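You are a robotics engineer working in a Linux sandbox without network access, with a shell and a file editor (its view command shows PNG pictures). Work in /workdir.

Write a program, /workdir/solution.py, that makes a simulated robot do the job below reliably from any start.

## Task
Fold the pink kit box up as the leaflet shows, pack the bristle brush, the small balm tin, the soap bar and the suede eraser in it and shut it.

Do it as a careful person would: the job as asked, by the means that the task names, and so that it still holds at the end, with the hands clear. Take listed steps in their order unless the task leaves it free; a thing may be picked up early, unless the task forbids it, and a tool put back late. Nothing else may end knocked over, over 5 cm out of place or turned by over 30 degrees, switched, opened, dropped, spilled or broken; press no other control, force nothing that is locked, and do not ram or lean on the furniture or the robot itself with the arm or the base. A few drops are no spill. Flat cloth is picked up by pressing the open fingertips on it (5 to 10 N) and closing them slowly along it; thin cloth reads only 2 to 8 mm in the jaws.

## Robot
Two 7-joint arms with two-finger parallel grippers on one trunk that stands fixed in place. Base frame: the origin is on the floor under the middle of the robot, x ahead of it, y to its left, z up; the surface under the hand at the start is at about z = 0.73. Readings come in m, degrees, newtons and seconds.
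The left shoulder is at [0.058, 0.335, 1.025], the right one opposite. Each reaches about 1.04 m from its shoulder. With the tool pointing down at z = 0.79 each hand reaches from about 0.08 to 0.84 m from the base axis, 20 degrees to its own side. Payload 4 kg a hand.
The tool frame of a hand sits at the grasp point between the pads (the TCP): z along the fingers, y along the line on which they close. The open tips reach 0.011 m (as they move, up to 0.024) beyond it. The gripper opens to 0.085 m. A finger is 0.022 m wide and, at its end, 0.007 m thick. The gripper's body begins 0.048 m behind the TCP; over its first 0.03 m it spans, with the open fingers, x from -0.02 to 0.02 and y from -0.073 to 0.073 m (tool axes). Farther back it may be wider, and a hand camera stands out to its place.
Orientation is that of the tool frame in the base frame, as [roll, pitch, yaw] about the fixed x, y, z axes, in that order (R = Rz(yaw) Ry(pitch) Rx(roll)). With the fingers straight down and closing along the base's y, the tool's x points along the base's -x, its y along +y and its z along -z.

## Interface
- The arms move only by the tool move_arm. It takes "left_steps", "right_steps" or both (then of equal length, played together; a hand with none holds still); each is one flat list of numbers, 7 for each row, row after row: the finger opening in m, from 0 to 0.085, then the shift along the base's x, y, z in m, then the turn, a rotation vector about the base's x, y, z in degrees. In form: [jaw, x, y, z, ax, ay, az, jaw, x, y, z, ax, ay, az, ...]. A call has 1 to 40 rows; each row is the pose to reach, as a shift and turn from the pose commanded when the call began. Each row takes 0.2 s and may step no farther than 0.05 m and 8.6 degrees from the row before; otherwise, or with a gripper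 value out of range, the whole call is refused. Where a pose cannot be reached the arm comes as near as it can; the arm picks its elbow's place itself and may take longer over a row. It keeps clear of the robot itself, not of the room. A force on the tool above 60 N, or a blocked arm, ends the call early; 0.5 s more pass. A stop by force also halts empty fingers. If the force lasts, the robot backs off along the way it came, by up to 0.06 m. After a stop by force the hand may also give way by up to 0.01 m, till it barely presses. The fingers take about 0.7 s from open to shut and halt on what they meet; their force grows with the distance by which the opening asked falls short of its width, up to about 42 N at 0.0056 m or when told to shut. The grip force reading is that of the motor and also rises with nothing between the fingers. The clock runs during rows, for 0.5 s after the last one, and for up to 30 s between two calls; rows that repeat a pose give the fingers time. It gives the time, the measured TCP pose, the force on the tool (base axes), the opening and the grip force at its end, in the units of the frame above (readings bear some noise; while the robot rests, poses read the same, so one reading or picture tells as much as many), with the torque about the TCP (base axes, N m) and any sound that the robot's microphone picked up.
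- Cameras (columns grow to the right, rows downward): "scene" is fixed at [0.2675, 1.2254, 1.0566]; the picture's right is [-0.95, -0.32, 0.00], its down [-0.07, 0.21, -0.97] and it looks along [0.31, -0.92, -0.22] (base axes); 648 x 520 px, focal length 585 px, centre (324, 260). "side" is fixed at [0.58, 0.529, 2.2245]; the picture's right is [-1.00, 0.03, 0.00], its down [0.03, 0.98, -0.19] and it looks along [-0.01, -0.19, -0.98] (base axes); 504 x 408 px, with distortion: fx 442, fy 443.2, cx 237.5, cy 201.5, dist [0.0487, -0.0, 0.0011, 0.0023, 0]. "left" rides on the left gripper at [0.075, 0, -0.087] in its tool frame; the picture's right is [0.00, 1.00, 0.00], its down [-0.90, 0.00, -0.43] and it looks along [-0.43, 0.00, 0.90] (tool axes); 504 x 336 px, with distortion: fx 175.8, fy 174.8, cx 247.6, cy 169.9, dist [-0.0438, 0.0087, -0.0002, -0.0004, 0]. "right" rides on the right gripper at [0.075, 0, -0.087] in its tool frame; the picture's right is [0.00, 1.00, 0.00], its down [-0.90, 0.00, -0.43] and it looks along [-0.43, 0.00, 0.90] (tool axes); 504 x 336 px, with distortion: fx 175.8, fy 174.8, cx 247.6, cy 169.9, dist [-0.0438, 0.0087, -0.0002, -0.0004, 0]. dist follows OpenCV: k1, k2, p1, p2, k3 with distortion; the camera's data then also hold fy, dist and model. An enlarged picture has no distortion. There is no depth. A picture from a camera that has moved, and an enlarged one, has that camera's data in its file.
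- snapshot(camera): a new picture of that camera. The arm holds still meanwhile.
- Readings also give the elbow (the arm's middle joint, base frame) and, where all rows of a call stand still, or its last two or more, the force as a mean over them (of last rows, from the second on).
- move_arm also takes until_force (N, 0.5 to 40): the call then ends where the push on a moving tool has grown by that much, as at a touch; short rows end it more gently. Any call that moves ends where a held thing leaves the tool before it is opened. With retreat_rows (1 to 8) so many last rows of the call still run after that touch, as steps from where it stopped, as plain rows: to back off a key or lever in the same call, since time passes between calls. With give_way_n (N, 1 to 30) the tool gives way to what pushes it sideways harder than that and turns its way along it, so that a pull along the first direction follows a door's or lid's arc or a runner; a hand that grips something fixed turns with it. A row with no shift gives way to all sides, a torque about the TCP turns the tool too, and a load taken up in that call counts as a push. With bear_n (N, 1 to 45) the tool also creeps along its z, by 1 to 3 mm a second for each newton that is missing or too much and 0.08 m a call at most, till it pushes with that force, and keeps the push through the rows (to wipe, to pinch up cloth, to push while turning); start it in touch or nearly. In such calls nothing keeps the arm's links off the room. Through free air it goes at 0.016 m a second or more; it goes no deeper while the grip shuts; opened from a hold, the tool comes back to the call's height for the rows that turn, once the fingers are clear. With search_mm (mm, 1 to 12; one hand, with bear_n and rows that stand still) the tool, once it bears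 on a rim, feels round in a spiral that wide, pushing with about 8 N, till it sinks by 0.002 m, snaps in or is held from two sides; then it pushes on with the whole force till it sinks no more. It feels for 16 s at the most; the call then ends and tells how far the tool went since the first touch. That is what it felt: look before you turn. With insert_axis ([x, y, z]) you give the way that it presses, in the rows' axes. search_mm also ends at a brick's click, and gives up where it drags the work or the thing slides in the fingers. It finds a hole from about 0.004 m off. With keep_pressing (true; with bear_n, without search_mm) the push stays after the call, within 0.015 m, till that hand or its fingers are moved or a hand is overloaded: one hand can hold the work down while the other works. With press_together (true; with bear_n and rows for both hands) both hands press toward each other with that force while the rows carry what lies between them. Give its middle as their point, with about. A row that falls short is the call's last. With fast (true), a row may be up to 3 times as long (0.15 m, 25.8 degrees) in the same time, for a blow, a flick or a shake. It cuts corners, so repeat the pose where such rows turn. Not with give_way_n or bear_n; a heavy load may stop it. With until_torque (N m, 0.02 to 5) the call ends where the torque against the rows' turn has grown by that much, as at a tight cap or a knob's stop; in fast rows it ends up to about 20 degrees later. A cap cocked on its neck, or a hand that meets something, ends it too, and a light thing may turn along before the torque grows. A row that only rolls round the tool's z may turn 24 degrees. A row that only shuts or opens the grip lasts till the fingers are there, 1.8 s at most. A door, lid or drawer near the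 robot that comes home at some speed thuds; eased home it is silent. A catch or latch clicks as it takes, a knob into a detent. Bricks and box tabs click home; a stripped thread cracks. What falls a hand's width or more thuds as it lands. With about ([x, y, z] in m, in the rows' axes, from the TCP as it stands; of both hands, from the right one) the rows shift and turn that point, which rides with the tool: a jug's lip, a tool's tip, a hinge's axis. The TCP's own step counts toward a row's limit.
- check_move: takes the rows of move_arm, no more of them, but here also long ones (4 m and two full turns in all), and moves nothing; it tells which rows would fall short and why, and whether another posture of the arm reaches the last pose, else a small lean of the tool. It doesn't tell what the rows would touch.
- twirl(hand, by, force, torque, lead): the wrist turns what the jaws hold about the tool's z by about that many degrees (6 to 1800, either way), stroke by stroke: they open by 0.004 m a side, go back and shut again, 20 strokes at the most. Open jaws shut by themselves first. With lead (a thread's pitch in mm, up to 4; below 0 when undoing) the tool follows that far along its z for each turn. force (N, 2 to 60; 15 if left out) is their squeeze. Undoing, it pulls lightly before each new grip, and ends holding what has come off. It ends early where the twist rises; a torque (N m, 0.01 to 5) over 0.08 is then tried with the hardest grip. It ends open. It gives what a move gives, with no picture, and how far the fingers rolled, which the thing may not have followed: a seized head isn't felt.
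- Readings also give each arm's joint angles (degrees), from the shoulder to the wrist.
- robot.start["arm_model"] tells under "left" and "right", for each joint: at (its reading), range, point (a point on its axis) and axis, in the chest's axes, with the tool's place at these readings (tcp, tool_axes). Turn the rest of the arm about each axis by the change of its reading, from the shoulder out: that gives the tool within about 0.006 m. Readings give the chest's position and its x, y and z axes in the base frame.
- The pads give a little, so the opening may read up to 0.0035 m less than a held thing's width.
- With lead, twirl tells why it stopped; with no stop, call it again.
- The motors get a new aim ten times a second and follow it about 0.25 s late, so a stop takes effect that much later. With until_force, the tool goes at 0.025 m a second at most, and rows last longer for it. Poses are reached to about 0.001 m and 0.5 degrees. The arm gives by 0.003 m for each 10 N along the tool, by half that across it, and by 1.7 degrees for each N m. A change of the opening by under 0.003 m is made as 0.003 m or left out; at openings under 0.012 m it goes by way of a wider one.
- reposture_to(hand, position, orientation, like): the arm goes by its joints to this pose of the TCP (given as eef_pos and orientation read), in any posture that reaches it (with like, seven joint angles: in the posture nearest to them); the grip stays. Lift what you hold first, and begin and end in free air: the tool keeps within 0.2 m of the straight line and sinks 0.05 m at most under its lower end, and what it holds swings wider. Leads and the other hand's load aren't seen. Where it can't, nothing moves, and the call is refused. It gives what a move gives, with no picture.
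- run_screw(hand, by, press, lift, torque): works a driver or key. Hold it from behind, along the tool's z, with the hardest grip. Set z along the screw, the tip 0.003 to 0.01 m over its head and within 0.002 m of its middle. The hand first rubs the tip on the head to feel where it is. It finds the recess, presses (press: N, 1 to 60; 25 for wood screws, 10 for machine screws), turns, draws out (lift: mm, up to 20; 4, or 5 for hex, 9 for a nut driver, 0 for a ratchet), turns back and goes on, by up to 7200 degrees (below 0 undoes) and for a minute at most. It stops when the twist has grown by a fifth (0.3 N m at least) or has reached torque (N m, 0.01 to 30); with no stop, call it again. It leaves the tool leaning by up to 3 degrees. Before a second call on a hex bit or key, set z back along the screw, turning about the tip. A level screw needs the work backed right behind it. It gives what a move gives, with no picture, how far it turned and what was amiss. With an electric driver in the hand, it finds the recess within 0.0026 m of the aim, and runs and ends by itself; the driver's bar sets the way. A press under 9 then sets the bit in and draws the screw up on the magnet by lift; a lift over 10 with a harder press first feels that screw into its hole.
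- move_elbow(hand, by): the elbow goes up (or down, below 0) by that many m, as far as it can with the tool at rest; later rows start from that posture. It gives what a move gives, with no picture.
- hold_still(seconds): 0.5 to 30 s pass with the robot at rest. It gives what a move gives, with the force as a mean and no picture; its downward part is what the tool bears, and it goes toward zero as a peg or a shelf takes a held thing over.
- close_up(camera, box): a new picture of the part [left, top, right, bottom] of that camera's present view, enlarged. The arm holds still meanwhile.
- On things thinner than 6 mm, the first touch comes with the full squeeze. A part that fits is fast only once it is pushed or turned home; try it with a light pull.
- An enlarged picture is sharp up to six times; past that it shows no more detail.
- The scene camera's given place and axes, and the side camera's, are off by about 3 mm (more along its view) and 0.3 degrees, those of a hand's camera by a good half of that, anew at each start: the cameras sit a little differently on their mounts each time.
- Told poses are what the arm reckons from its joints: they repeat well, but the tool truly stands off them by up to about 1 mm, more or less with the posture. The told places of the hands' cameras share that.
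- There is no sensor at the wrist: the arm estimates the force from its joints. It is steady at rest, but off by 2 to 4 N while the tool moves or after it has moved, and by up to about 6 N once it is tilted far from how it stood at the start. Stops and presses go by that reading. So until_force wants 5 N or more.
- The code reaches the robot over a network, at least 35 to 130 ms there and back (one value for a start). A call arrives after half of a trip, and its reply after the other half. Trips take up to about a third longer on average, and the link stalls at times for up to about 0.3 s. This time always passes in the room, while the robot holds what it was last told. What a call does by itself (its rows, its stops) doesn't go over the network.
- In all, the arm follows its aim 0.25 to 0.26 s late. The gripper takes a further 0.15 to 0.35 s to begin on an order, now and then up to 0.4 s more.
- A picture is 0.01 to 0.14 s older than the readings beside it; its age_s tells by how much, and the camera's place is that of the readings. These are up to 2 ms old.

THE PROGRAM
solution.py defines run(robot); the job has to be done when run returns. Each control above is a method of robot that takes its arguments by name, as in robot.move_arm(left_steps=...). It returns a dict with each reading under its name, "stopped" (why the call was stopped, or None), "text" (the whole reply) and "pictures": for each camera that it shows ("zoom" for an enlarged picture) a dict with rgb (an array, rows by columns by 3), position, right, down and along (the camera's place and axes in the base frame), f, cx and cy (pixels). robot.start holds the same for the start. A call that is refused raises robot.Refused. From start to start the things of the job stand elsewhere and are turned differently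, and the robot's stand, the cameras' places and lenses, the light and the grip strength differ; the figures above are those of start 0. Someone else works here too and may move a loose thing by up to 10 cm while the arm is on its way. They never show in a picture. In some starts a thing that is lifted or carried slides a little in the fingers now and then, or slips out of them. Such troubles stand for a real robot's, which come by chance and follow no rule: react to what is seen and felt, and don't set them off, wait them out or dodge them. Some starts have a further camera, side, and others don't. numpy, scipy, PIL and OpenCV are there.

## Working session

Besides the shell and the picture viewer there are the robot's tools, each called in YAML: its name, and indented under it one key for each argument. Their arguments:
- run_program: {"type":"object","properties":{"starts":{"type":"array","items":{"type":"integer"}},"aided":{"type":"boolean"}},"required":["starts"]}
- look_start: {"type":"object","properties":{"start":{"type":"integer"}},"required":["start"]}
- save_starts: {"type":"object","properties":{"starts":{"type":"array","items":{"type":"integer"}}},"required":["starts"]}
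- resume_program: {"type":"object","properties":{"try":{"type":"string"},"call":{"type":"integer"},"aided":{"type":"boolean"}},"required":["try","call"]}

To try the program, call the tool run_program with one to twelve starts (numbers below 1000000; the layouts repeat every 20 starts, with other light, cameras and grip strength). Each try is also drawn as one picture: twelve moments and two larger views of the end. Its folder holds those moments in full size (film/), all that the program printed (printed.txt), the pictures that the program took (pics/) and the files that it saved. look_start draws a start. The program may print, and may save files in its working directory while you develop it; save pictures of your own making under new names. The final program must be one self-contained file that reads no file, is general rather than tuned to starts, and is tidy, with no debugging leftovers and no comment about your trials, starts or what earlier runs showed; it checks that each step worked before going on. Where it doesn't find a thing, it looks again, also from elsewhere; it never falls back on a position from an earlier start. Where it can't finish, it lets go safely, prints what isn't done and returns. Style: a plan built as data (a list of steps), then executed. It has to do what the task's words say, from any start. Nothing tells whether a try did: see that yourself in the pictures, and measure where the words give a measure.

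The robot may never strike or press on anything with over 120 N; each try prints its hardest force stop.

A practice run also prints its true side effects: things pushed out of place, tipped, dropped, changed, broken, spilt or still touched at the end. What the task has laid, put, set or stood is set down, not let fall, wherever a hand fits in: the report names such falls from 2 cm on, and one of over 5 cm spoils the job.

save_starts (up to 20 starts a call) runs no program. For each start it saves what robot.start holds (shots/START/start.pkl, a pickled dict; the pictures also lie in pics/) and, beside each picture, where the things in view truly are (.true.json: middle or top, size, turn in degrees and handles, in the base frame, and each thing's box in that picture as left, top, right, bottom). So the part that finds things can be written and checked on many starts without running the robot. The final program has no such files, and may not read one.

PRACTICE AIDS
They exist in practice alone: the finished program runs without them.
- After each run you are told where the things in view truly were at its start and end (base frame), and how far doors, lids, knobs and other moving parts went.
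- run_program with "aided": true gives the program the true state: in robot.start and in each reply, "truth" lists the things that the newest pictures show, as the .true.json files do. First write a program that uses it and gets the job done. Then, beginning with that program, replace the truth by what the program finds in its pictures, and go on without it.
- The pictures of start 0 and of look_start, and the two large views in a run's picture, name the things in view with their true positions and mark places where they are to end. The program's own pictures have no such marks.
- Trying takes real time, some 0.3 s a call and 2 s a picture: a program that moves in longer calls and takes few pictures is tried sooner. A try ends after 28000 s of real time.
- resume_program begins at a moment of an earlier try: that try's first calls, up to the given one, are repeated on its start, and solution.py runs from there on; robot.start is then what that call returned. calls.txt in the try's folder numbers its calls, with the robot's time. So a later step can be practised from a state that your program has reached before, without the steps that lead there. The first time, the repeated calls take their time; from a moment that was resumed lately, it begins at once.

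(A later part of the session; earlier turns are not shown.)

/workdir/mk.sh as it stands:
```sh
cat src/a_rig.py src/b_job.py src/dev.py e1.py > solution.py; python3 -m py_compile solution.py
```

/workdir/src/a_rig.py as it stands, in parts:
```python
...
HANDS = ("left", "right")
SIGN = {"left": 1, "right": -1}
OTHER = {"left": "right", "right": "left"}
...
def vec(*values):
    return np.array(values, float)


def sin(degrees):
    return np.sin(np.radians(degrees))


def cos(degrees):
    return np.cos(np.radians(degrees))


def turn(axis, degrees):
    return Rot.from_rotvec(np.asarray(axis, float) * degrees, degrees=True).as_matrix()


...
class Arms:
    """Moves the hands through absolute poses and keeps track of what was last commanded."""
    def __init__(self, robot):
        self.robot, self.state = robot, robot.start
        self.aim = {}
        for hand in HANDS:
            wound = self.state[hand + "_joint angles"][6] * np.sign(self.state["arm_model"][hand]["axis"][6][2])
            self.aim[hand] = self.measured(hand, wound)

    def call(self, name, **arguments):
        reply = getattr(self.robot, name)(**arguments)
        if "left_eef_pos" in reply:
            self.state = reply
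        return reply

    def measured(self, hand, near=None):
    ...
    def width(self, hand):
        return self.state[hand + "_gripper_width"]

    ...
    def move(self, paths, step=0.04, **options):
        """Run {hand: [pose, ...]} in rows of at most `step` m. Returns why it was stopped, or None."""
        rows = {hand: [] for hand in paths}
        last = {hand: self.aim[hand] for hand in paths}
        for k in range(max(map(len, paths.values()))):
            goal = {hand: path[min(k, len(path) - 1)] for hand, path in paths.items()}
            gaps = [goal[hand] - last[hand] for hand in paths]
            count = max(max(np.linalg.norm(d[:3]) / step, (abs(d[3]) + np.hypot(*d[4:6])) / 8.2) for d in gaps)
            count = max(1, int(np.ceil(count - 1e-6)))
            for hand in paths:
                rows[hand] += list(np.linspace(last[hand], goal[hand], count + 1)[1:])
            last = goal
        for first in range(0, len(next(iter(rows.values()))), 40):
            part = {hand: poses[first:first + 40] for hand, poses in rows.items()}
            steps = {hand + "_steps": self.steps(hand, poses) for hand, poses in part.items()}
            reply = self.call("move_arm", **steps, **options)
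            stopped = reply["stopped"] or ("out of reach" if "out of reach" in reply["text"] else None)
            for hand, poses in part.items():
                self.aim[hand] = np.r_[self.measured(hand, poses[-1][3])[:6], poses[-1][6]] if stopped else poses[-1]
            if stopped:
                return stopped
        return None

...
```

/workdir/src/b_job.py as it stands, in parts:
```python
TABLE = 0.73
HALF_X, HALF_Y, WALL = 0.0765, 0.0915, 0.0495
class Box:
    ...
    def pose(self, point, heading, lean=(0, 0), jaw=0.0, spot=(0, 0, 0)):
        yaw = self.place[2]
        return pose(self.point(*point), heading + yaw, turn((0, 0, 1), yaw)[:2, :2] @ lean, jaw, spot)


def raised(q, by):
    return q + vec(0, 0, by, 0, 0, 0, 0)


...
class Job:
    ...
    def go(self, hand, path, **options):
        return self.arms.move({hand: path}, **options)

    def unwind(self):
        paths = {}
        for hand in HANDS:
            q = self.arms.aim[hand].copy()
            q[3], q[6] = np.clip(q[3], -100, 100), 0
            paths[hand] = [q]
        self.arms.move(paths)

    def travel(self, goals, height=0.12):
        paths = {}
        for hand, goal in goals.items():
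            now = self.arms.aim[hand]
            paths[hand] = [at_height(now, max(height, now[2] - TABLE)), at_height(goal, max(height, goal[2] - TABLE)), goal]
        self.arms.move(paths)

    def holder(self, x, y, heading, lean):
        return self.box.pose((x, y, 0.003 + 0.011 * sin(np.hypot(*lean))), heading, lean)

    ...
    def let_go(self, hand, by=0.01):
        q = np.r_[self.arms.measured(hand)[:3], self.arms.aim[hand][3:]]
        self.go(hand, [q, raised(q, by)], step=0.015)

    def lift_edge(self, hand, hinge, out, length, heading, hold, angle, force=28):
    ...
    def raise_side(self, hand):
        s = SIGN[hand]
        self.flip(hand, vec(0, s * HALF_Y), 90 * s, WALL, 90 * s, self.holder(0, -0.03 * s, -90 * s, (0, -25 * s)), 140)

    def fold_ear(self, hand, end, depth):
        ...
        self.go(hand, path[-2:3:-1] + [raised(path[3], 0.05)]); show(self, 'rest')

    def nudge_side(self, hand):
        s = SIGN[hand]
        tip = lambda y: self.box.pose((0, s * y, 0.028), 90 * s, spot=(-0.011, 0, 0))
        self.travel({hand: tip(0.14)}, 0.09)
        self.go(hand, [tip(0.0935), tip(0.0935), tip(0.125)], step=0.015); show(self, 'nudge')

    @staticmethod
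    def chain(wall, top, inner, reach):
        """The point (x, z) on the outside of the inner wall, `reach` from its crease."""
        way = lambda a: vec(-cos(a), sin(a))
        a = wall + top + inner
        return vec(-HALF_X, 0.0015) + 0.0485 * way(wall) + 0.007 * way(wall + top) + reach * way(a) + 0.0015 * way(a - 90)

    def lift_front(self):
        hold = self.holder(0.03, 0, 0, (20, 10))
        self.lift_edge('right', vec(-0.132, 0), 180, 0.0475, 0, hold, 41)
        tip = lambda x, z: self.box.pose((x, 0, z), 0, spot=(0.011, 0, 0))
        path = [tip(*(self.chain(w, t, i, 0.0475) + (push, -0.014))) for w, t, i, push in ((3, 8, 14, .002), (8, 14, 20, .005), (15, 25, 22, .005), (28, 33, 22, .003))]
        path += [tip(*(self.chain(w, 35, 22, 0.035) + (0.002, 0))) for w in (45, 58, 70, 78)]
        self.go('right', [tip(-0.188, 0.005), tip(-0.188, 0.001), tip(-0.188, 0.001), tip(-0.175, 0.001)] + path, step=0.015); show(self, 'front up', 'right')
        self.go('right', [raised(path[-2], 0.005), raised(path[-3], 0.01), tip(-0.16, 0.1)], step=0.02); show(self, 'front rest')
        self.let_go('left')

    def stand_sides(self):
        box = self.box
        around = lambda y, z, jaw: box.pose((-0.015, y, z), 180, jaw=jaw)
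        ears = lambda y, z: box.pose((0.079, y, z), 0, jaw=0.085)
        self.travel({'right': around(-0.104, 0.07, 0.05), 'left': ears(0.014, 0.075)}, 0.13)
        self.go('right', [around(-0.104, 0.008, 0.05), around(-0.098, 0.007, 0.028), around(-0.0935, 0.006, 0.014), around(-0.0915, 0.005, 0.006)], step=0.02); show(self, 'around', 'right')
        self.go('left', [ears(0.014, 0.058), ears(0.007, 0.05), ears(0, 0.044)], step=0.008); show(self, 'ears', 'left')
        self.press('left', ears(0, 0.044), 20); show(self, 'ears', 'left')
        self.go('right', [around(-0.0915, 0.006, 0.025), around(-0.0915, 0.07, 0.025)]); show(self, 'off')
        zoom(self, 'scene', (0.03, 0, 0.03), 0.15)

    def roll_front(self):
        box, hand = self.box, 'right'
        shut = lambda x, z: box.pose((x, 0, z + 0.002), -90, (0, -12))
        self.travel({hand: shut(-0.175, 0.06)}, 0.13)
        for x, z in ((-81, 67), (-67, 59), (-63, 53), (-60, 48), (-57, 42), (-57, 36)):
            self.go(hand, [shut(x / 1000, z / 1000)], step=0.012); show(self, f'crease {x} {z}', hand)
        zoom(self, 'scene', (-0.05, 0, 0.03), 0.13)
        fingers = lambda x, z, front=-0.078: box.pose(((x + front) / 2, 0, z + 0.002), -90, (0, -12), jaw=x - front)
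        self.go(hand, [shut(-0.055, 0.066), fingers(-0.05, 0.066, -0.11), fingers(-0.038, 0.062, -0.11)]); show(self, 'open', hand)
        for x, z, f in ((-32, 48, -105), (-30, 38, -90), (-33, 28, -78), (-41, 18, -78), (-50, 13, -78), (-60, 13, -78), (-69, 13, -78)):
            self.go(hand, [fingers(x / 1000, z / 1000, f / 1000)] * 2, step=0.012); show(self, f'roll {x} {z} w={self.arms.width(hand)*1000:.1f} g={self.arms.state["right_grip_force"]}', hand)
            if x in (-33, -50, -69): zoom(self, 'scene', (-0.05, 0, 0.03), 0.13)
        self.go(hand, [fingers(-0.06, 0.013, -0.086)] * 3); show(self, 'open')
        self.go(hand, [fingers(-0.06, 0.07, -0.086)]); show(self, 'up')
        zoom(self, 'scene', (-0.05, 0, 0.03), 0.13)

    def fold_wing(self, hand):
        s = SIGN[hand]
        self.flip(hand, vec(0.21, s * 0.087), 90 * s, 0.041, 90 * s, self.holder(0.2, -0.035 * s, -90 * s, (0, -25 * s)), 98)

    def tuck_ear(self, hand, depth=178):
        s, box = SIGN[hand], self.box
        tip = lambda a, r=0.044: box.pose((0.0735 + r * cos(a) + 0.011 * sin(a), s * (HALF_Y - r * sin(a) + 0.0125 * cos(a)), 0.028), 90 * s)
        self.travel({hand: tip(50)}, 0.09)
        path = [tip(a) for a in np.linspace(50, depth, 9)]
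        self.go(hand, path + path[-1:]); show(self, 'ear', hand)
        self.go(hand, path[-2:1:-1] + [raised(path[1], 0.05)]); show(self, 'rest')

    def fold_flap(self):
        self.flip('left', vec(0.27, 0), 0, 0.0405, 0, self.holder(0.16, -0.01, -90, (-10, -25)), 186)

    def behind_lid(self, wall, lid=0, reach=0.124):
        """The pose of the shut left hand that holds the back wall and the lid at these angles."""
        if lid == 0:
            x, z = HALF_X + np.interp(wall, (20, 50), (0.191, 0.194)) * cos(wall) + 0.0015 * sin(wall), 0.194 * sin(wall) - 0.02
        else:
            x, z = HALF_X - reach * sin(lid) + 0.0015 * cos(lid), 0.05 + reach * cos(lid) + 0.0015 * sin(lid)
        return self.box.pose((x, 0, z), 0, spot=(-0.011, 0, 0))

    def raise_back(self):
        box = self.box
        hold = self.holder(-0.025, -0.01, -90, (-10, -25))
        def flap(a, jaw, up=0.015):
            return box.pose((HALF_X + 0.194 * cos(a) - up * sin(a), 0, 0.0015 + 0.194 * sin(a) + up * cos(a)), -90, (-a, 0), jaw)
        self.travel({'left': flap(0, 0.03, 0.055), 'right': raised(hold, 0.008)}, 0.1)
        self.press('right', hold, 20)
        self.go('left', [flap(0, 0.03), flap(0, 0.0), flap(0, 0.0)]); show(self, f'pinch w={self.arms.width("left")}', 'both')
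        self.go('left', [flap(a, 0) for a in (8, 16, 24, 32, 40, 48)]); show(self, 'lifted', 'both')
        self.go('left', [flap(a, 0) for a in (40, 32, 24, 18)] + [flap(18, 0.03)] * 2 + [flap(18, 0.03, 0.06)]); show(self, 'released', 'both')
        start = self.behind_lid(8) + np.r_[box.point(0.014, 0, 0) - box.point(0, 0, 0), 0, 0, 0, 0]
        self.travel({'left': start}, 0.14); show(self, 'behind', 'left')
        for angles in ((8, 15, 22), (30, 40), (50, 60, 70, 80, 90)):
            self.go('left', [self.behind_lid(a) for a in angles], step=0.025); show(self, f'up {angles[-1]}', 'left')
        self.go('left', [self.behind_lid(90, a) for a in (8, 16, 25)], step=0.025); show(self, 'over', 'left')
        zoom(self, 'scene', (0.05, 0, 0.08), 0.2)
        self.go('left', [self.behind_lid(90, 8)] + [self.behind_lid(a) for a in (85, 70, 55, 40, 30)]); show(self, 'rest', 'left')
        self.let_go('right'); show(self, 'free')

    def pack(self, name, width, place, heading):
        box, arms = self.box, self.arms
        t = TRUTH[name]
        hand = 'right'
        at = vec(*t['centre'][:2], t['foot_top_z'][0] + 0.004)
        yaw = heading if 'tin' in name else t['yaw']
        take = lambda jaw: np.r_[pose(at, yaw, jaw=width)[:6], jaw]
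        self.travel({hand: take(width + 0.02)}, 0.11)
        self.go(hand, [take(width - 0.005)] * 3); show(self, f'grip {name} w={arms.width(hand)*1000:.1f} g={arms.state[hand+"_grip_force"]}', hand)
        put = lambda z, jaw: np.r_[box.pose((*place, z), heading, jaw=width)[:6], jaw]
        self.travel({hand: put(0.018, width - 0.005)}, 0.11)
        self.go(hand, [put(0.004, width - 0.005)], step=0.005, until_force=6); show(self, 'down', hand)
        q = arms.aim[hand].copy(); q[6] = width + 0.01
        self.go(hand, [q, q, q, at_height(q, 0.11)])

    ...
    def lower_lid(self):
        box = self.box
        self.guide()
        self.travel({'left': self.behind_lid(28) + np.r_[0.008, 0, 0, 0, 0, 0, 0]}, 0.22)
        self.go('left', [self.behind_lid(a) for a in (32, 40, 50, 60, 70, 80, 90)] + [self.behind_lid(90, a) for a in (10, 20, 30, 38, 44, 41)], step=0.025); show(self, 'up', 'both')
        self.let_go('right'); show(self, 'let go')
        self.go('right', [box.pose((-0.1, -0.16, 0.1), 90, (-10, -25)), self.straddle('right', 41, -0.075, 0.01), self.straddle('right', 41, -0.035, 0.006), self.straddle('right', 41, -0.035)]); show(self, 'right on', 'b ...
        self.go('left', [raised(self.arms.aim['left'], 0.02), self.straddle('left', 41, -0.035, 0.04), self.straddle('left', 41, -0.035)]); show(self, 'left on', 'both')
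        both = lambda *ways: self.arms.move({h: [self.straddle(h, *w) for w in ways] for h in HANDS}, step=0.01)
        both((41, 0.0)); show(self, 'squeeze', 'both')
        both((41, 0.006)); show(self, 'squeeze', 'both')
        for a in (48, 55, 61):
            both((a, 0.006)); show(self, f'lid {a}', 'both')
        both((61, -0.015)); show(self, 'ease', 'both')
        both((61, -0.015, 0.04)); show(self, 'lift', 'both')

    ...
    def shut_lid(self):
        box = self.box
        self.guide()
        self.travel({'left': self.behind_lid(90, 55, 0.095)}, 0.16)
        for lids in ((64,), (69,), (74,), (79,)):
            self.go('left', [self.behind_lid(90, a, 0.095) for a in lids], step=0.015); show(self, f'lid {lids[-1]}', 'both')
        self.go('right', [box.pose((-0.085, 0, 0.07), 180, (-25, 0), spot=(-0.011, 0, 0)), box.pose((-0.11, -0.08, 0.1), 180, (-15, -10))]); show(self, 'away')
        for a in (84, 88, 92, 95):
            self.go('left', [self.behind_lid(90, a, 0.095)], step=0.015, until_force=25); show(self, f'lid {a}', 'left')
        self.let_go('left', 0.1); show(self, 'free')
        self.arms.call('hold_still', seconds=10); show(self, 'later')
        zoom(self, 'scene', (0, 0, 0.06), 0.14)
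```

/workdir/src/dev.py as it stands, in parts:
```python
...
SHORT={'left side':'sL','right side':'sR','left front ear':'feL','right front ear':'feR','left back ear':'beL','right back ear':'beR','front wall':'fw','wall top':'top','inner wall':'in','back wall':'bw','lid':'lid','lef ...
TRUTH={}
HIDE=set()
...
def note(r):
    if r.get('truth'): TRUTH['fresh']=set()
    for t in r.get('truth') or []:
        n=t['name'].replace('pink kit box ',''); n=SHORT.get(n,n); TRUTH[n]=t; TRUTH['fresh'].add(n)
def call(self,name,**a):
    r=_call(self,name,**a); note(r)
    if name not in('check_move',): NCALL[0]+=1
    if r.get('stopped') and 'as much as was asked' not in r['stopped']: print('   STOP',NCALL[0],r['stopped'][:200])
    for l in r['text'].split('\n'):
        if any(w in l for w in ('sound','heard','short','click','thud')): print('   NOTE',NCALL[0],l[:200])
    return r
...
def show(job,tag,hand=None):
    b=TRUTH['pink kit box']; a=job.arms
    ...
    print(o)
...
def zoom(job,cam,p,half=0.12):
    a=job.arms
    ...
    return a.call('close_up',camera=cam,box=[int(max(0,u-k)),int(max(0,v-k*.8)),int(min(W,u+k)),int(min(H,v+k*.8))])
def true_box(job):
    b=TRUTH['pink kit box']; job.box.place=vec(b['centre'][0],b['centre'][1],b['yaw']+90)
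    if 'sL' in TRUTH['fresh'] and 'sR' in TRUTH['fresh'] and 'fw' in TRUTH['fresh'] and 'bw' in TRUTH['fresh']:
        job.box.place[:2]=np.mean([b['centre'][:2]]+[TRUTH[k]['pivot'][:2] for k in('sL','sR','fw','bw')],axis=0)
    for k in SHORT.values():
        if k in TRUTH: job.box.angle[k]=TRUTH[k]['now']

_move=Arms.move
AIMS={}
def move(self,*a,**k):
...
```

```bash
cd /workdir && cat runs/033_start19/printed.txt | cut -c1-190; tail -3 runs/035_start19/calls.txt | cut -c1-200
```

```text
{'left': [0.52, 0.153, 0.819, -0.009, -0.8, 1.3, 0.085], 'right': [0.364, 0.157, 0.834, -90.879, 0.011, -12.102, 0.0]}
[10] edge lag=23.0 shift=[-3.2  0.5]: beL=71 beR=73 box 435,160,1 | l err[ 8.5  7.4 23.7] F[-3.4 10.4 36.2] | r err[  4.1 -23.    0.7] F[ -4.2 -27.2   8.9]
[11] up: beL=71 beR=73 wR=38 box 436,160,1 | r err[  4.2 -18.7   4.4] F[ -0.9 -21.9  10.6]
[12] flip: beL=71 beR=73 wR=15 box 436,160,1 | r err[-0.2 -0.3 -1. ] F[-2.4  0.6  0. ]
[14] over: beL=71 beR=73 wR=96 box 436,160,1 | r err[-0.4 -2.4 -1.8] F[-1.8 -4.9 -0.3]
[15] rest: beL=71 beR=73 wR=47 box 436,160,1 | r err[-0.4  0.4  0. ] F[0.3 0.9 0.1]
[17] ear: beL=71 beR=172 wR?=47 box 436,159,1 | r err[0.2 2.6 0.9] F[ 3.1  5.1 -1.5]
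[18] rest: beL=71 beR=90 wR=47 box 436,159,1
[28] edge lag=24.4 shift=[-0.4  0.5]: beL=71 beR=90 wR=47 box 437,160,1 | l err[-0.7 24.4  1.1] F[ 0.5 26.4  5.5] | r err[11.9 -0.3 33.6] F[  0.1 -10.1  34. ]
[29] up: beL=71 beR=90 wL=37 wR=47 box 437,160,1 | l err[-0.7 20.   4.6] F[-3.  21.   9.1]
[30] flip: beL=71 beR=90 wL=14 wR=47 box 437,160,1 | l err[-0.8 -0.4 -0.3] F[0.3 1.3 1.3]
[32] over: beL=71 beR=90 wL=94 wR=47 box 437,160,1 | l err[-1.2  2.9 -0.6] F[-0.9  3.4  0.7]
[33] rest: beL=71 beR=90 wL=46 wR=47 box 437,160,1 | l err[-0.5  0.4 -0.6] F[ 0.1 -1.2  1.6]
[35] ear: beL=172 beR=90 wL?=46 wR=47 box 437,161,1 | l err[ 0.8 -2.9 -0.5] F[ 3.1 -5.2 -1.2]
[36] rest: beL=89 beR=90 wL=46 wR=47 box 437,161,1
   NOTE 38 left hand out of reach, approached as far as the arm can: row 15 (row 15: joint 4 at its end (1 is at the shoulder); short by 0.007 m and 2.0 degrees)
[45] edge lag=14.3 shift=[-1.7  0.6]: beL=89 beR=90 wL=46 wR=47 flap=12 box 437,162,1 | l err[14.2  2.   9.8] F[27.5  0.1  2.5] | r err[ 1.9  9.  31.9] F[-11.4  -2.5  38.4]
[46] up: beL=89 beR=90 wL=46 wR=47 flap=49 box 437,162,1 | l err[ 7.9  1.9 10.9] F[13.8  0.2 10. ]
[47] flip: beL=89 beR=90 wL=46 wR=47 flap=21 box 437,162,1 | l err[-1.1 -0.6  1. ] F[2.3 0.8 1.3]
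[49] over: beL=89 beR=90 wL=46 wR=47 flap=172 box 437,162,1 | l err[-0.3 -0.1  7. ] F[0.3 4.3 9.8]
[50] rest: beL=89 beR=90 wL=46 wR=47 flap=91 box 437,162,1 | l err[-0.4  0.1  0.4] F[0.2 1.6 0.6]
[57] pinch w=0.0032: beL?=89 beR=90 wL=46 wR=47 flap=89 box 437,161,1 | l err[-1.9 -0.7  0.3] F[-1.6  0.3  1.4] | r err[ 3.   2.2 13.6] F[ 1.9 -0.6 17.9]
[58] lifted: beL?=89 beR=90 bw=39 lid=10 wL?=46 wR=47 flap=87 box 437,161,1 tilt 1 | l err[-0.9 -0.2  0.8] F[-2.4 -0.9 -1.7] | r err[ 3.6  2.6 13.9] F[ 1.7 -1.1 18.9]
[59] released: beL=89 beR=90 bw=10 wL?=46 wR?=47 flap=89 box 437,161,1 | l err[-0.6  0.1  0.2] F[0.7 0.2 0.8] | r err[ 4.7  2.2 13.2] F[ 4.   0.3 18. ]
[60] behind: beL=89 beR=90 bw=10 wL?=46 wR?=47 flap=89 box 437,161,1 | l err[-0.2  0.   1.1] F[ 1.5  1.  -0.1]
[61] up 22: beL=89 beR=90 bw=20 lid=3 wL?=46 wR?=47 flap=89 box 437,161,1 | l err[ 0.7 -1.   2.4] F[ 3.6 -0.8  1.2]
[62] up 40: beL=89 beR=90 bw=33 lid=9 wL?=46 wR?=47 flap=89 box 437,161,1 | l err[ 1.  -0.4  1.6] F[ 1.6 -0.6  1.1]
[63] up 90: beL?=89 beR=90 bw=83 lid=10 wL?=46 wR=47 flap=89 box 437,161,1 | l err[ 0.   0.  -0.2] F[ 0.8 -0.9 -0.3]
[64] over: beL?=89 beR=90 bw=90 lid=20 wL?=46 wR=47 flap=88 box 436,162,2 tilt 1 | l err[5.5 0.7 4.6] F[9.6 0.7 4.7]
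[67] rest: beL?=89 beR=90 bw=36 lid=5 wL?=46 wR?=47 flap=88 box 436,162,2 | l err[-0.3 -0.4  1.4] F[0.9 0.7 2. ]
[68] free: beL?=89 beR=90 bw=36 lid=5 wL?=46 wR?=47 flap=88 box 435,161,2
[71] grip bristle brush w=28.0 g=17.5: beL=89 beR?=90 bw=36 lid=5 wL=46 wR=46 flap=88 box 413,175,17 | r err[-0.4  0.   0.8] F[-1.5  0.8 -0.6]
[73] down: beL=88 beR=90 bw=35 lid=5 wL=46 wR?=46 flap?=88 box 414,180,17 | r err[0. 0. 0.] F[-2.3  0.2 -0.1]
[76] grip small balm tin w=50.4 g=18.0: beL=88 beR=90 bw=35 lid=5 wL=46 wR?=46 flap=88 box 414,180,17 | r err[-0.1  0.2  0.2] F[-0.7  0.3 -0.7]
[78] down: beL=88 beR=90 bw=35 lid?=5 wL=46 wR?=46 flap?=88 box 414,180,17 | r err[0.5 0.8 3.4] F[-1.3  0.7  4.4]
[81] grip soap bar w=40.0 g=17.6: beL=88 beR?=90 bw=35 lid=5 wL=46 wR=46 flap=88 box 414,180,17 | r err[0.  0.  0.1] F[-0.3  0.6  2.4]
[83] down: beL=88 beR=90 bw=34 lid?=5 wL=46 wR=46 flap?=88 box 417,169,15 | r err[0. 0. 0.] F[-1.8 -1.1  0.8]
[86] grip suede eraser w=28.0 g=17.6: beL=88 beR?=89 bw=34 lid=5 wL=46 wR?=46 flap=88 box 417,169,15 | r err[ 0.1 -0.8 -0.2] F[-1.3 -0.7  0. ]
[88] down: beL=88 beR=89 bw=34 lid?=5 wL=46 wR?=46 flap?=88 box 417,169,15 | r err[0. 0. 0.] F[-0.2 -0.1 -0.8]
PACKED [89]
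[94] guide: beL=88 beR=89 bw?=34 lid?=5 wL=46 wR?=46 flap=88 box 417,169,15 | r err[1.3 0.8 8.5] F[ 0.   0.5 13.4]
[96] up: beL=87 beR=89 bw=22 lid=2 wL?=46 wR?=46 flap?=98 box 426,152,0 | l err[ 0.1 -0.3  0.8] F[-0.4  2.1 -0.4] | r err[0.3 0.4 5.2] F[-0.2  0.9  7.7]
[97] let go: beL=87 beR=89 bw=22 lid=2 wL?=46 wR?=46 flap?=98 box 426,152,0
[98] right on: beL=87 beR=89 bw=22 lid?=2 wL?=46 wR=46 flap?=98 box 426,152,0 | l err[0.1 0.  0.5] F[0.4 2.3 0.3] | r err[ 0.4 -0.1 -0.4] F[-0.8 -0.5 -0.8]
[100] left on: beL=87 beR=89 bw=22 lid?=2 wL?=46 wR=46 flap?=98 box 426,152,0 | l err[0.2 0.  1.1] F[-1.8  1.5  3.3] | r err[ 0.2 -0.4 -0.2] F[-1.   0.3 -1. ]
[102] squeeze: beL=87 beR=89 bw=22 lid?=2 wL?=46 wR=46 flap?=98 box 426,152,0 | l err[0.1 0.2 0.6] F[-1.6  0.7  2.2] | r err[ 0.2 -0.5 -0.5] F[-0.1  0.5 -1.5]
[103] squeeze: beL=87 beR=89 bw=22 lid?=2 wL?=46 wR=46 flap?=98 box 426,152,0 | l err[ 0.  -0.2  0.2] F[-2.8 -0.4  2.3] | r err[-0.3 -0.6 -0.2] F[-0.6  0.2 -1. ]
[105] lid 48: beL=87 beR=89 bw=22 lid?=2 wL?=46 wR=46 flap?=98 box 426,152,0 | l err[ 0.3 -0.   1. ] F[-0.5 -0.7  3.1] | r err[ 0.1 -0.3 -0.3] F[-1.8  0.3 -0.9]
[106] lid 55: beL=87 beR=89 bw=22 lid?=2 wL?=46 wR=46 flap?=98 box 426,152,0 | l err[0.1 0.8 0.7] F[-0.2 -0.3  2.8] | r err[-0.6 -0.4 -0.1] F[-0.3  0.8  0.7]
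[107] lid 62: beL=87 beR=89 bw=22 lid?=2 wL?=46 wR=46 flap?=98 box 426,152,0 | l err[-0.3  0.4  0.6] F[-1.2  0.8  2.6] | r err[-0.3 -0.1 -0.3] F[ 0.6  0.4 -0.2]
[108] lid 67: beL=87 beR=89 bw=22 lid?=2 wL?=46 wR=46 flap?=98 box 426,152,0 | l err[0.2 0.7 0.3] F[-1.7  1.4  2.5] | r err[ 0.4 -0.3 -0.1] F[-1.2 -0.1 -0.7]
[110] ease: beL=87 beR=89 bw=22 lid?=2 wL?=46 wR=46 flap?=98 box 426,152,0 | l err[-0.4  0.3  0.9] F[-0.2  0.6  2. ] | r err[-0.1  0.2  0.1] F[-2.3  0.  -0.5]
[111] lift: beL=87 beR=89 bw=22 lid?=2 wL?=46 wR=46 flap?=98 box 426,152,0 | l err[-0.4 -0.1  0.9] F[-1.1  0.8  2.1] | r err[-0.1 -0.8 -0. ] F[-2.4 -0.1 -1.6]
[117] guide: beL=87 beR=89 bw=22 lid?=2 wL=46 wR?=46 flap?=98 box 426,152,0 | r err[-0.3  2.7 10.2] F[ 0.   0.3 16.4]
[119] lid 66: beL=87 beR=89 bw=22 lid=2 wL?=46 wR?=46 flap?=98 box 426,152,0 | l err[-0.   0.   0.8] F[-0.8 -0.2  0.2] | r err[-0.2  2.7 10.2] F[-1.1  0.6 16.3]
[120] lid 72: beL=87 beR=89 bw=22 lid=2 wL?=46 wR?=46 flap?=98 box 426,152,0 | l err[-0.2 -0.3  1.3] F[-0.9 -0.3  1.3] | r err[-0.2  2.7 10.2] F[-0.9  0.7 16.2]
[121] lid 78: beL=87 beR=89 bw=22 lid=2 wL?=46 wR?=46 flap?=98 box 426,152,0 | l err[-0.6 -0.2  0.3] F[-0.3 -0.5  0.9] | r err[-0.2  2.7 10.2] F[-1.   0.8 16.3]
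[122] lid 84: beL=87 beR=89 bw=22 lid=2 wL?=46 wR?=46 flap?=98 box 426,152,0 | l err[-0.2  0.5  0.7] F[0.7 0.7 1.5] | r err[-0.2  2.7 10.2] F[-1.1  0.7 16.4]
[123] away: beL=87 beR=89 bw=22 lid=2 wL?=46 wR?=46 flap?=98 box 426,152,0
[124] lid 88: beL=87 beR=89 bw=22 lid=2 wL?=46 wR?=46 flap?=98 box 426,152,0 | l err[0.1 0.4 0.5] F[1.2 0.4 1.1]
[125] lid 92: beL=87 beR=89 bw=22 lid=2 wL?=46 wR?=46 flap?=98 box 426,152,0 | l err[0.3 0.4 0.7] F[0.2 0.8 1. ]
[126] lid 96: beL=87 beR=89 bw=22 lid=2 wL?=46 wR?=46 flap?=98 box 426,152,0 | l err[0.1 0.4 0.6] F[1.1 0.9 0. ]
[127] free: beL=87 beR=89 bw=22 lid=2 wL?=46 wR?=46 flap?=98 box 426,152,0
227 408.1 s hold_still
228 408.2 s snapshot
229 408.3 s close_up
```

```bash
cd /workdir && cp src/b_job.py src/b_job_old.py && python3 - <<'E'
import re
s=open('src/a_rig.py').read()
s=s.replace('''            for hand, poses in part.items():
                self.aim[hand] = np.r_[self.measured(hand, poses[-1][3])[:6], poses[-1][6]] if stopped else poses[-1]
            if stopped:
                return stopped
''','''            self.aim.update({hand: poses[-1] for hand, poses in part.items()})
            if stopped:
                for hand in HANDS if reply["stopped"] else part:
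                    self.aim[hand] = np.r_[self.measured(hand)[:6], self.aim[hand][6]]
                return stopped
''')
s=s.replace('''        self.aim = {}
''','''        self.aim, self.heard = {}, ""
''')
s=s.replace('''            self.state = reply
''','''            self.state = reply
        self.heard += " ".join(line for line in reply["text"].splitlines() if "heard:" in line)
''')
open('src/a_rig.py','w').write(s)

s=open('src/b_job.py').read()
a=s.index('    @staticmethod\n    def chain'); b=s.index('    def stand_sides')
s=s[:a]+'''    def lift_front(self):
        def inner(wall, roll, reach):
            way = lambda a: vec(-cos(a), sin(a))
            a = wall + roll
            return vec(-HALF_X, 0.0015) + 0.0485 * way(wall) + 0.007 * way(wall + 0.6 * roll) + reach * way(a) + 0.0015 * way(a - 90)
        hold = self.holder(0.03, 0, 0, (20, 10))
        self.lift_edge('right', vec(-0.1285, 0), 180, 0.051, 0, hold, 48)
        tip = lambda x, z: self.box.pose((x, 0, z), 0, spot=(0.011, 0, 0))
        path = [tip(*(inner(w, r, 0.0475) + (push, -0.014))) for w, r, push in ((3, 22, .002), (9, 32, .004), (18, 45, .004), (30, 55, .004))]
        path += [tip(*(inner(w, 62, 0.035) + (0.003, 0))) for w in (45, 58, 70, 80)]
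        self.go('right', [tip(-0.188, 0.005), tip(-0.188, 0.001), tip(-0.188, 0.001), tip(-0.175, 0.001)] + path, step=0.015); show(self, 'front up', 'right')
        self.go('right', [raised(path[-2], 0.005), raised(path[-3], 0.01), tip(-0.16, 0.1)], step=0.02); show(self, 'front rest')
        self.let_go('left')

'''+s[b:]
s=s.replace("        zoom(self, 'scene', (0.03, 0, 0.03), 0.15)\n","")
a=s.index('    def roll_front'); b=s.index('    def fold_wing')
s=s[:a]+'''    def roll_front(self):
        box, hand, arms = self.box, 'right', self.arms
        hold = arms.aim['left']
        shut = lambda x, z: box.pose((x, 0, z + 0.002), -90, (0, -12))
        self.travel({hand: shut(-0.175, 0.06)}, 0.13)
        self.go(hand, [shut(x / 1000, z / 1000) for x, z in ((-81, 67), (-67, 59), (-63, 53), (-60, 48), (-57, 42), (-57, 36))], step=0.012); show(self, 'crease', 'both')
        fingers = lambda x, z, front=-0.078: box.pose(((x + front) / 2, 0, z + 0.002), -90, (0, -12), jaw=x - front)
        self.go(hand, [shut(-0.055, 0.066), fingers(-0.05, 0.066, -0.11), fingers(-0.038, 0.062, -0.11)]); show(self, 'open', hand)
        for x, z, f in ((-32, 48, -105), (-30, 38, -90), (-33, 28, -78), (-41, 18, -78), (-50, 13, -78), (-60, 13, -78), (-69, 13, -78), (-74, 13, -74)):
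            for _ in range(2):
                if not arms.move({hand: [fingers(x / 1000, z / 1000, f / 1000)] * 2, 'left': [hold]}, step=0.012): break
            show(self, f'roll {x} {z} w={self.arms.width(hand)*1000:.1f} g={self.arms.state["right_grip_force"]}', hand)
        self.go(hand, [fingers(-0.064, 0.012, -0.084)] * 3); show(self, 'open', 'both')
        self.go(hand, [fingers(-0.064, 0.066, -0.084), shut(-0.072, 0.066), shut(-0.072, 0.066), shut(-0.072, 0.056)]); show(self, 'over', 'both')
        self.go(hand, [shut(-0.072, 0.033)], step=0.005); show(self, 'lock', 'both')
        self.go(hand, [shut(-0.072, 0.08)])
        self.let_go('left', 0.04); show(self, 'free')

    def pull(self):
        box = self.box
        way = box.place[0] - 0.41
        if way > 0.008:
            fingers = lambda x, z: box.pose((x, 0, z), 0, jaw=0.085, spot=(-0.011, 0, 0))
            self.travel({'left': fingers(-0.05, 0.022), 'right': box.pose((-0.1, -0.22, 0.2), -90)})
            self.go('left', [fingers(-0.068 - way, 0.022)], step=0.012); show(self, 'pulled', 'left')
            self.go('left', [fingers(-0.055 - way, 0.022), fingers(-0.055 - way, 0.08)])

    def look(self, tag):
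        self.travel({h: self.box.pose((0.05, SIGN[h] * 0.09, 0.212), 90 * SIGN[h], (0, 15 * SIGN[h])) for h in HANDS}, 0.235)
        record(self, tag)

'''+s[b:]
s=s.replace("        zoom(self, 'scene', (0.05, 0, 0.08), 0.2)\n","")
s=s.replace("for a in (8, 16, 25)], step=0.025); show(self, 'over'","for a in (8, 16)], step=0.025); show(self, 'over'")
s=s.replace("        hand = 'right'\n        at =","        hand = 'right' if box.place[1] < 0.23 else 'left'\n        at =")
s=s.replace("self.travel({hand: take(width + 0.02)}, 0.11)","self.travel({hand: take(width + 0.02), OTHER[hand]: box.pose((0.05, -SIGN[hand] * 0.25 - (0.3 if hand == 'left' else 0), 0.25), -90 * SIGN[hand])}, 0.2)")
s=s.replace("self.travel({hand: put(0.018, width - 0.005)}, 0.11)","self.travel({hand: put(0.018, width - 0.005)}, 0.13)")
s=s.replace("for a in (48, 55, 61):","for a in (48, 54):").replace("both((61, -0.015));","both((54, -0.015));").replace("both((61, -0.015, 0.04));","both((54, -0.015, 0.04));")
s=s.replace("        self.arms.call('hold_still', seconds=10); show(self, 'later')\n        zoom(self, 'scene', (0, 0, 0.06), 0.14)\n","")
s=s.replace("for a in (84, 88, 92, 95):\n            self.go('left', [self.behind_lid(90, a, 0.095)], step=0.015, until_force=25); show(self, f'lid {a}', 'left')","for a in (84, 88, 92, 95):\n            stop = self.go('left', [self.behind_lid(90, a, 0.095)], step=0.015, until_force=15); show(self, f'lid {a}', 'left')\n            if stop: break")
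open('src/b_job.py','w').write(s)

s=open('src/dev.py').read()
a=s.index('def true_box'); b=s.index('_move=Arms.move')
s=s[:a]+'''def true_place():
    b=TRUTH['pink kit box']; F=TRUTH['fresh']; P=[(0,0)]; Q=[b['centre'][:2]]
    flat=lambda *ks: all(k in TRUTH and abs(TRUTH[k]['now'])<2.5 for k in ks)
    for k,p,ok in (('sL',(0,.0915),1),('sR',(0,-.0915),1),('fw',(-.0765,0),1),('bw',(.0765,0),1),('lid',(.126,0),flat('bw')),('flap',(.27,0),flat('bw','lid'))):
        if ok and k in F: P.append(p); Q.append(TRUTH[k]['pivot'][:2])
    for k in ('lid','flap'):
        if k in F and 'bw' in F and 'lid' in F and not flat('bw'):
            w,l=TRUTH['bw']['now'],TRUTH['lid']['now']
            P.append((.0765+.0495*cos(w)+(.144*cos(w+l) if k=='flap' else 0),0)); Q.append(TRUTH[k]['pivot'][:2])
    P,Q=np.array(P),np.array(Q); p,q=P-P.mean(0),Q-Q.mean(0)
    S=(p*p).sum(); y0=b['yaw']+90
    yaw=np.degrees(np.arctan2((p[:,0]*q[:,1]-p[:,1]*q[:,0]).sum(),(p*q).sum())) if S>0.004 else y0
    w=S/(np.degrees(.0003)**2); yaw=(yaw*w+y0/.09)/(w+1/.09)
    return np.r_[Q.mean(0)-turn((0,0,1),yaw)[:2,:2]@P.mean(0),yaw]
def true_box(job):
    job.box.place=true_place()
    for k in SHORT.values():
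        if k in TRUTH: job.box.angle[k]=TRUTH[k]['now']
NREC=[0]
def record(job,tag,cams=HANDS):
    pics={}; fresh=set()
    for c in cams:
        pics[c]=job.arms.call('snapshot',camera=c)['pictures'][c]; fresh|=TRUTH['fresh']
    TRUTH['fresh']=fresh; true_box(job); NREC[0]+=1
    pickle.dump(dict(pics=pics,truth=dict(TRUTH),place=job.box.place,aim=dict(job.arms.aim)),open(f'rec_{NREC[0]:02d}_{tag}.pkl','wb'))
    show(job,'== LOOK '+tag+f' t={job.arms.state["time"]}')

'''+s[b:]
open('src/dev.py','w').write(s)
E
cat > e1.py <<'E'
def run(robot):
    note(robot.start)
    job=Job(robot); true_box(job); job.unwind()
    pickle.dump(robot.start,open('rec_00_start.pkl','wb'))
    job.look('flat')
    for h in ('right','left'):
        job.raise_side(h)
        job.fold_ear(h,-1,165)
        job.fold_ear(h,1,165); job.nudge_side(h); job.let_go(OTHER[h]); job.look('side_'+h)
    HIDE.update('feL feR beL beR'.split())
    job.lift_front(); job.look('front')
    HIDE.clear()
    job.stand_sides()
    HIDE.update('feL feR beL beR'.split())
    job.roll_front(); job.look('locked')
    if TRUTH['in']['now']<85 or TRUTH['top']['now']<80: return
    HIDE.clear(); HIDE.update('feL feR fw top in sL sR'.split())
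    job.pull(); job.look('pulled')
    for h in ('right','left'):
        job.fold_wing(h); job.tuck_ear(h); job.let_go(OTHER[h]); job.look('wing_'+h)
    HIDE.update('beL beR'.split())
    job.fold_flap(); job.let_go('right'); job.look('flap')
    job.raise_back(); job.look('back')
    job.travel({'left':job.box.pose((0.05,0.25,0.25),90),'right':pose(vec(TRUTH['soap bar']['centre'][0]+0.0,TRUTH['soap bar']['centre'][1]+0.05,TABLE+0.16),-90)},0.235); record(job,'goods',('right',))
    for n,w,p,h in (('bristle brush',.028,(.03,.038),-90),('small balm tin',.05,(-.022,.038),0),('soap bar',.04,(.026,-.04),-90),('suede eraser',.028,(-.027,-.04),-90)):
        job.pack(n,w,p,h)
    job.look('packed')
    job.lower_lid(); job.look('lowered')
    job.shut_lid(); job.look('shut')
E
bash mk.sh
```

```text
(no output)
```

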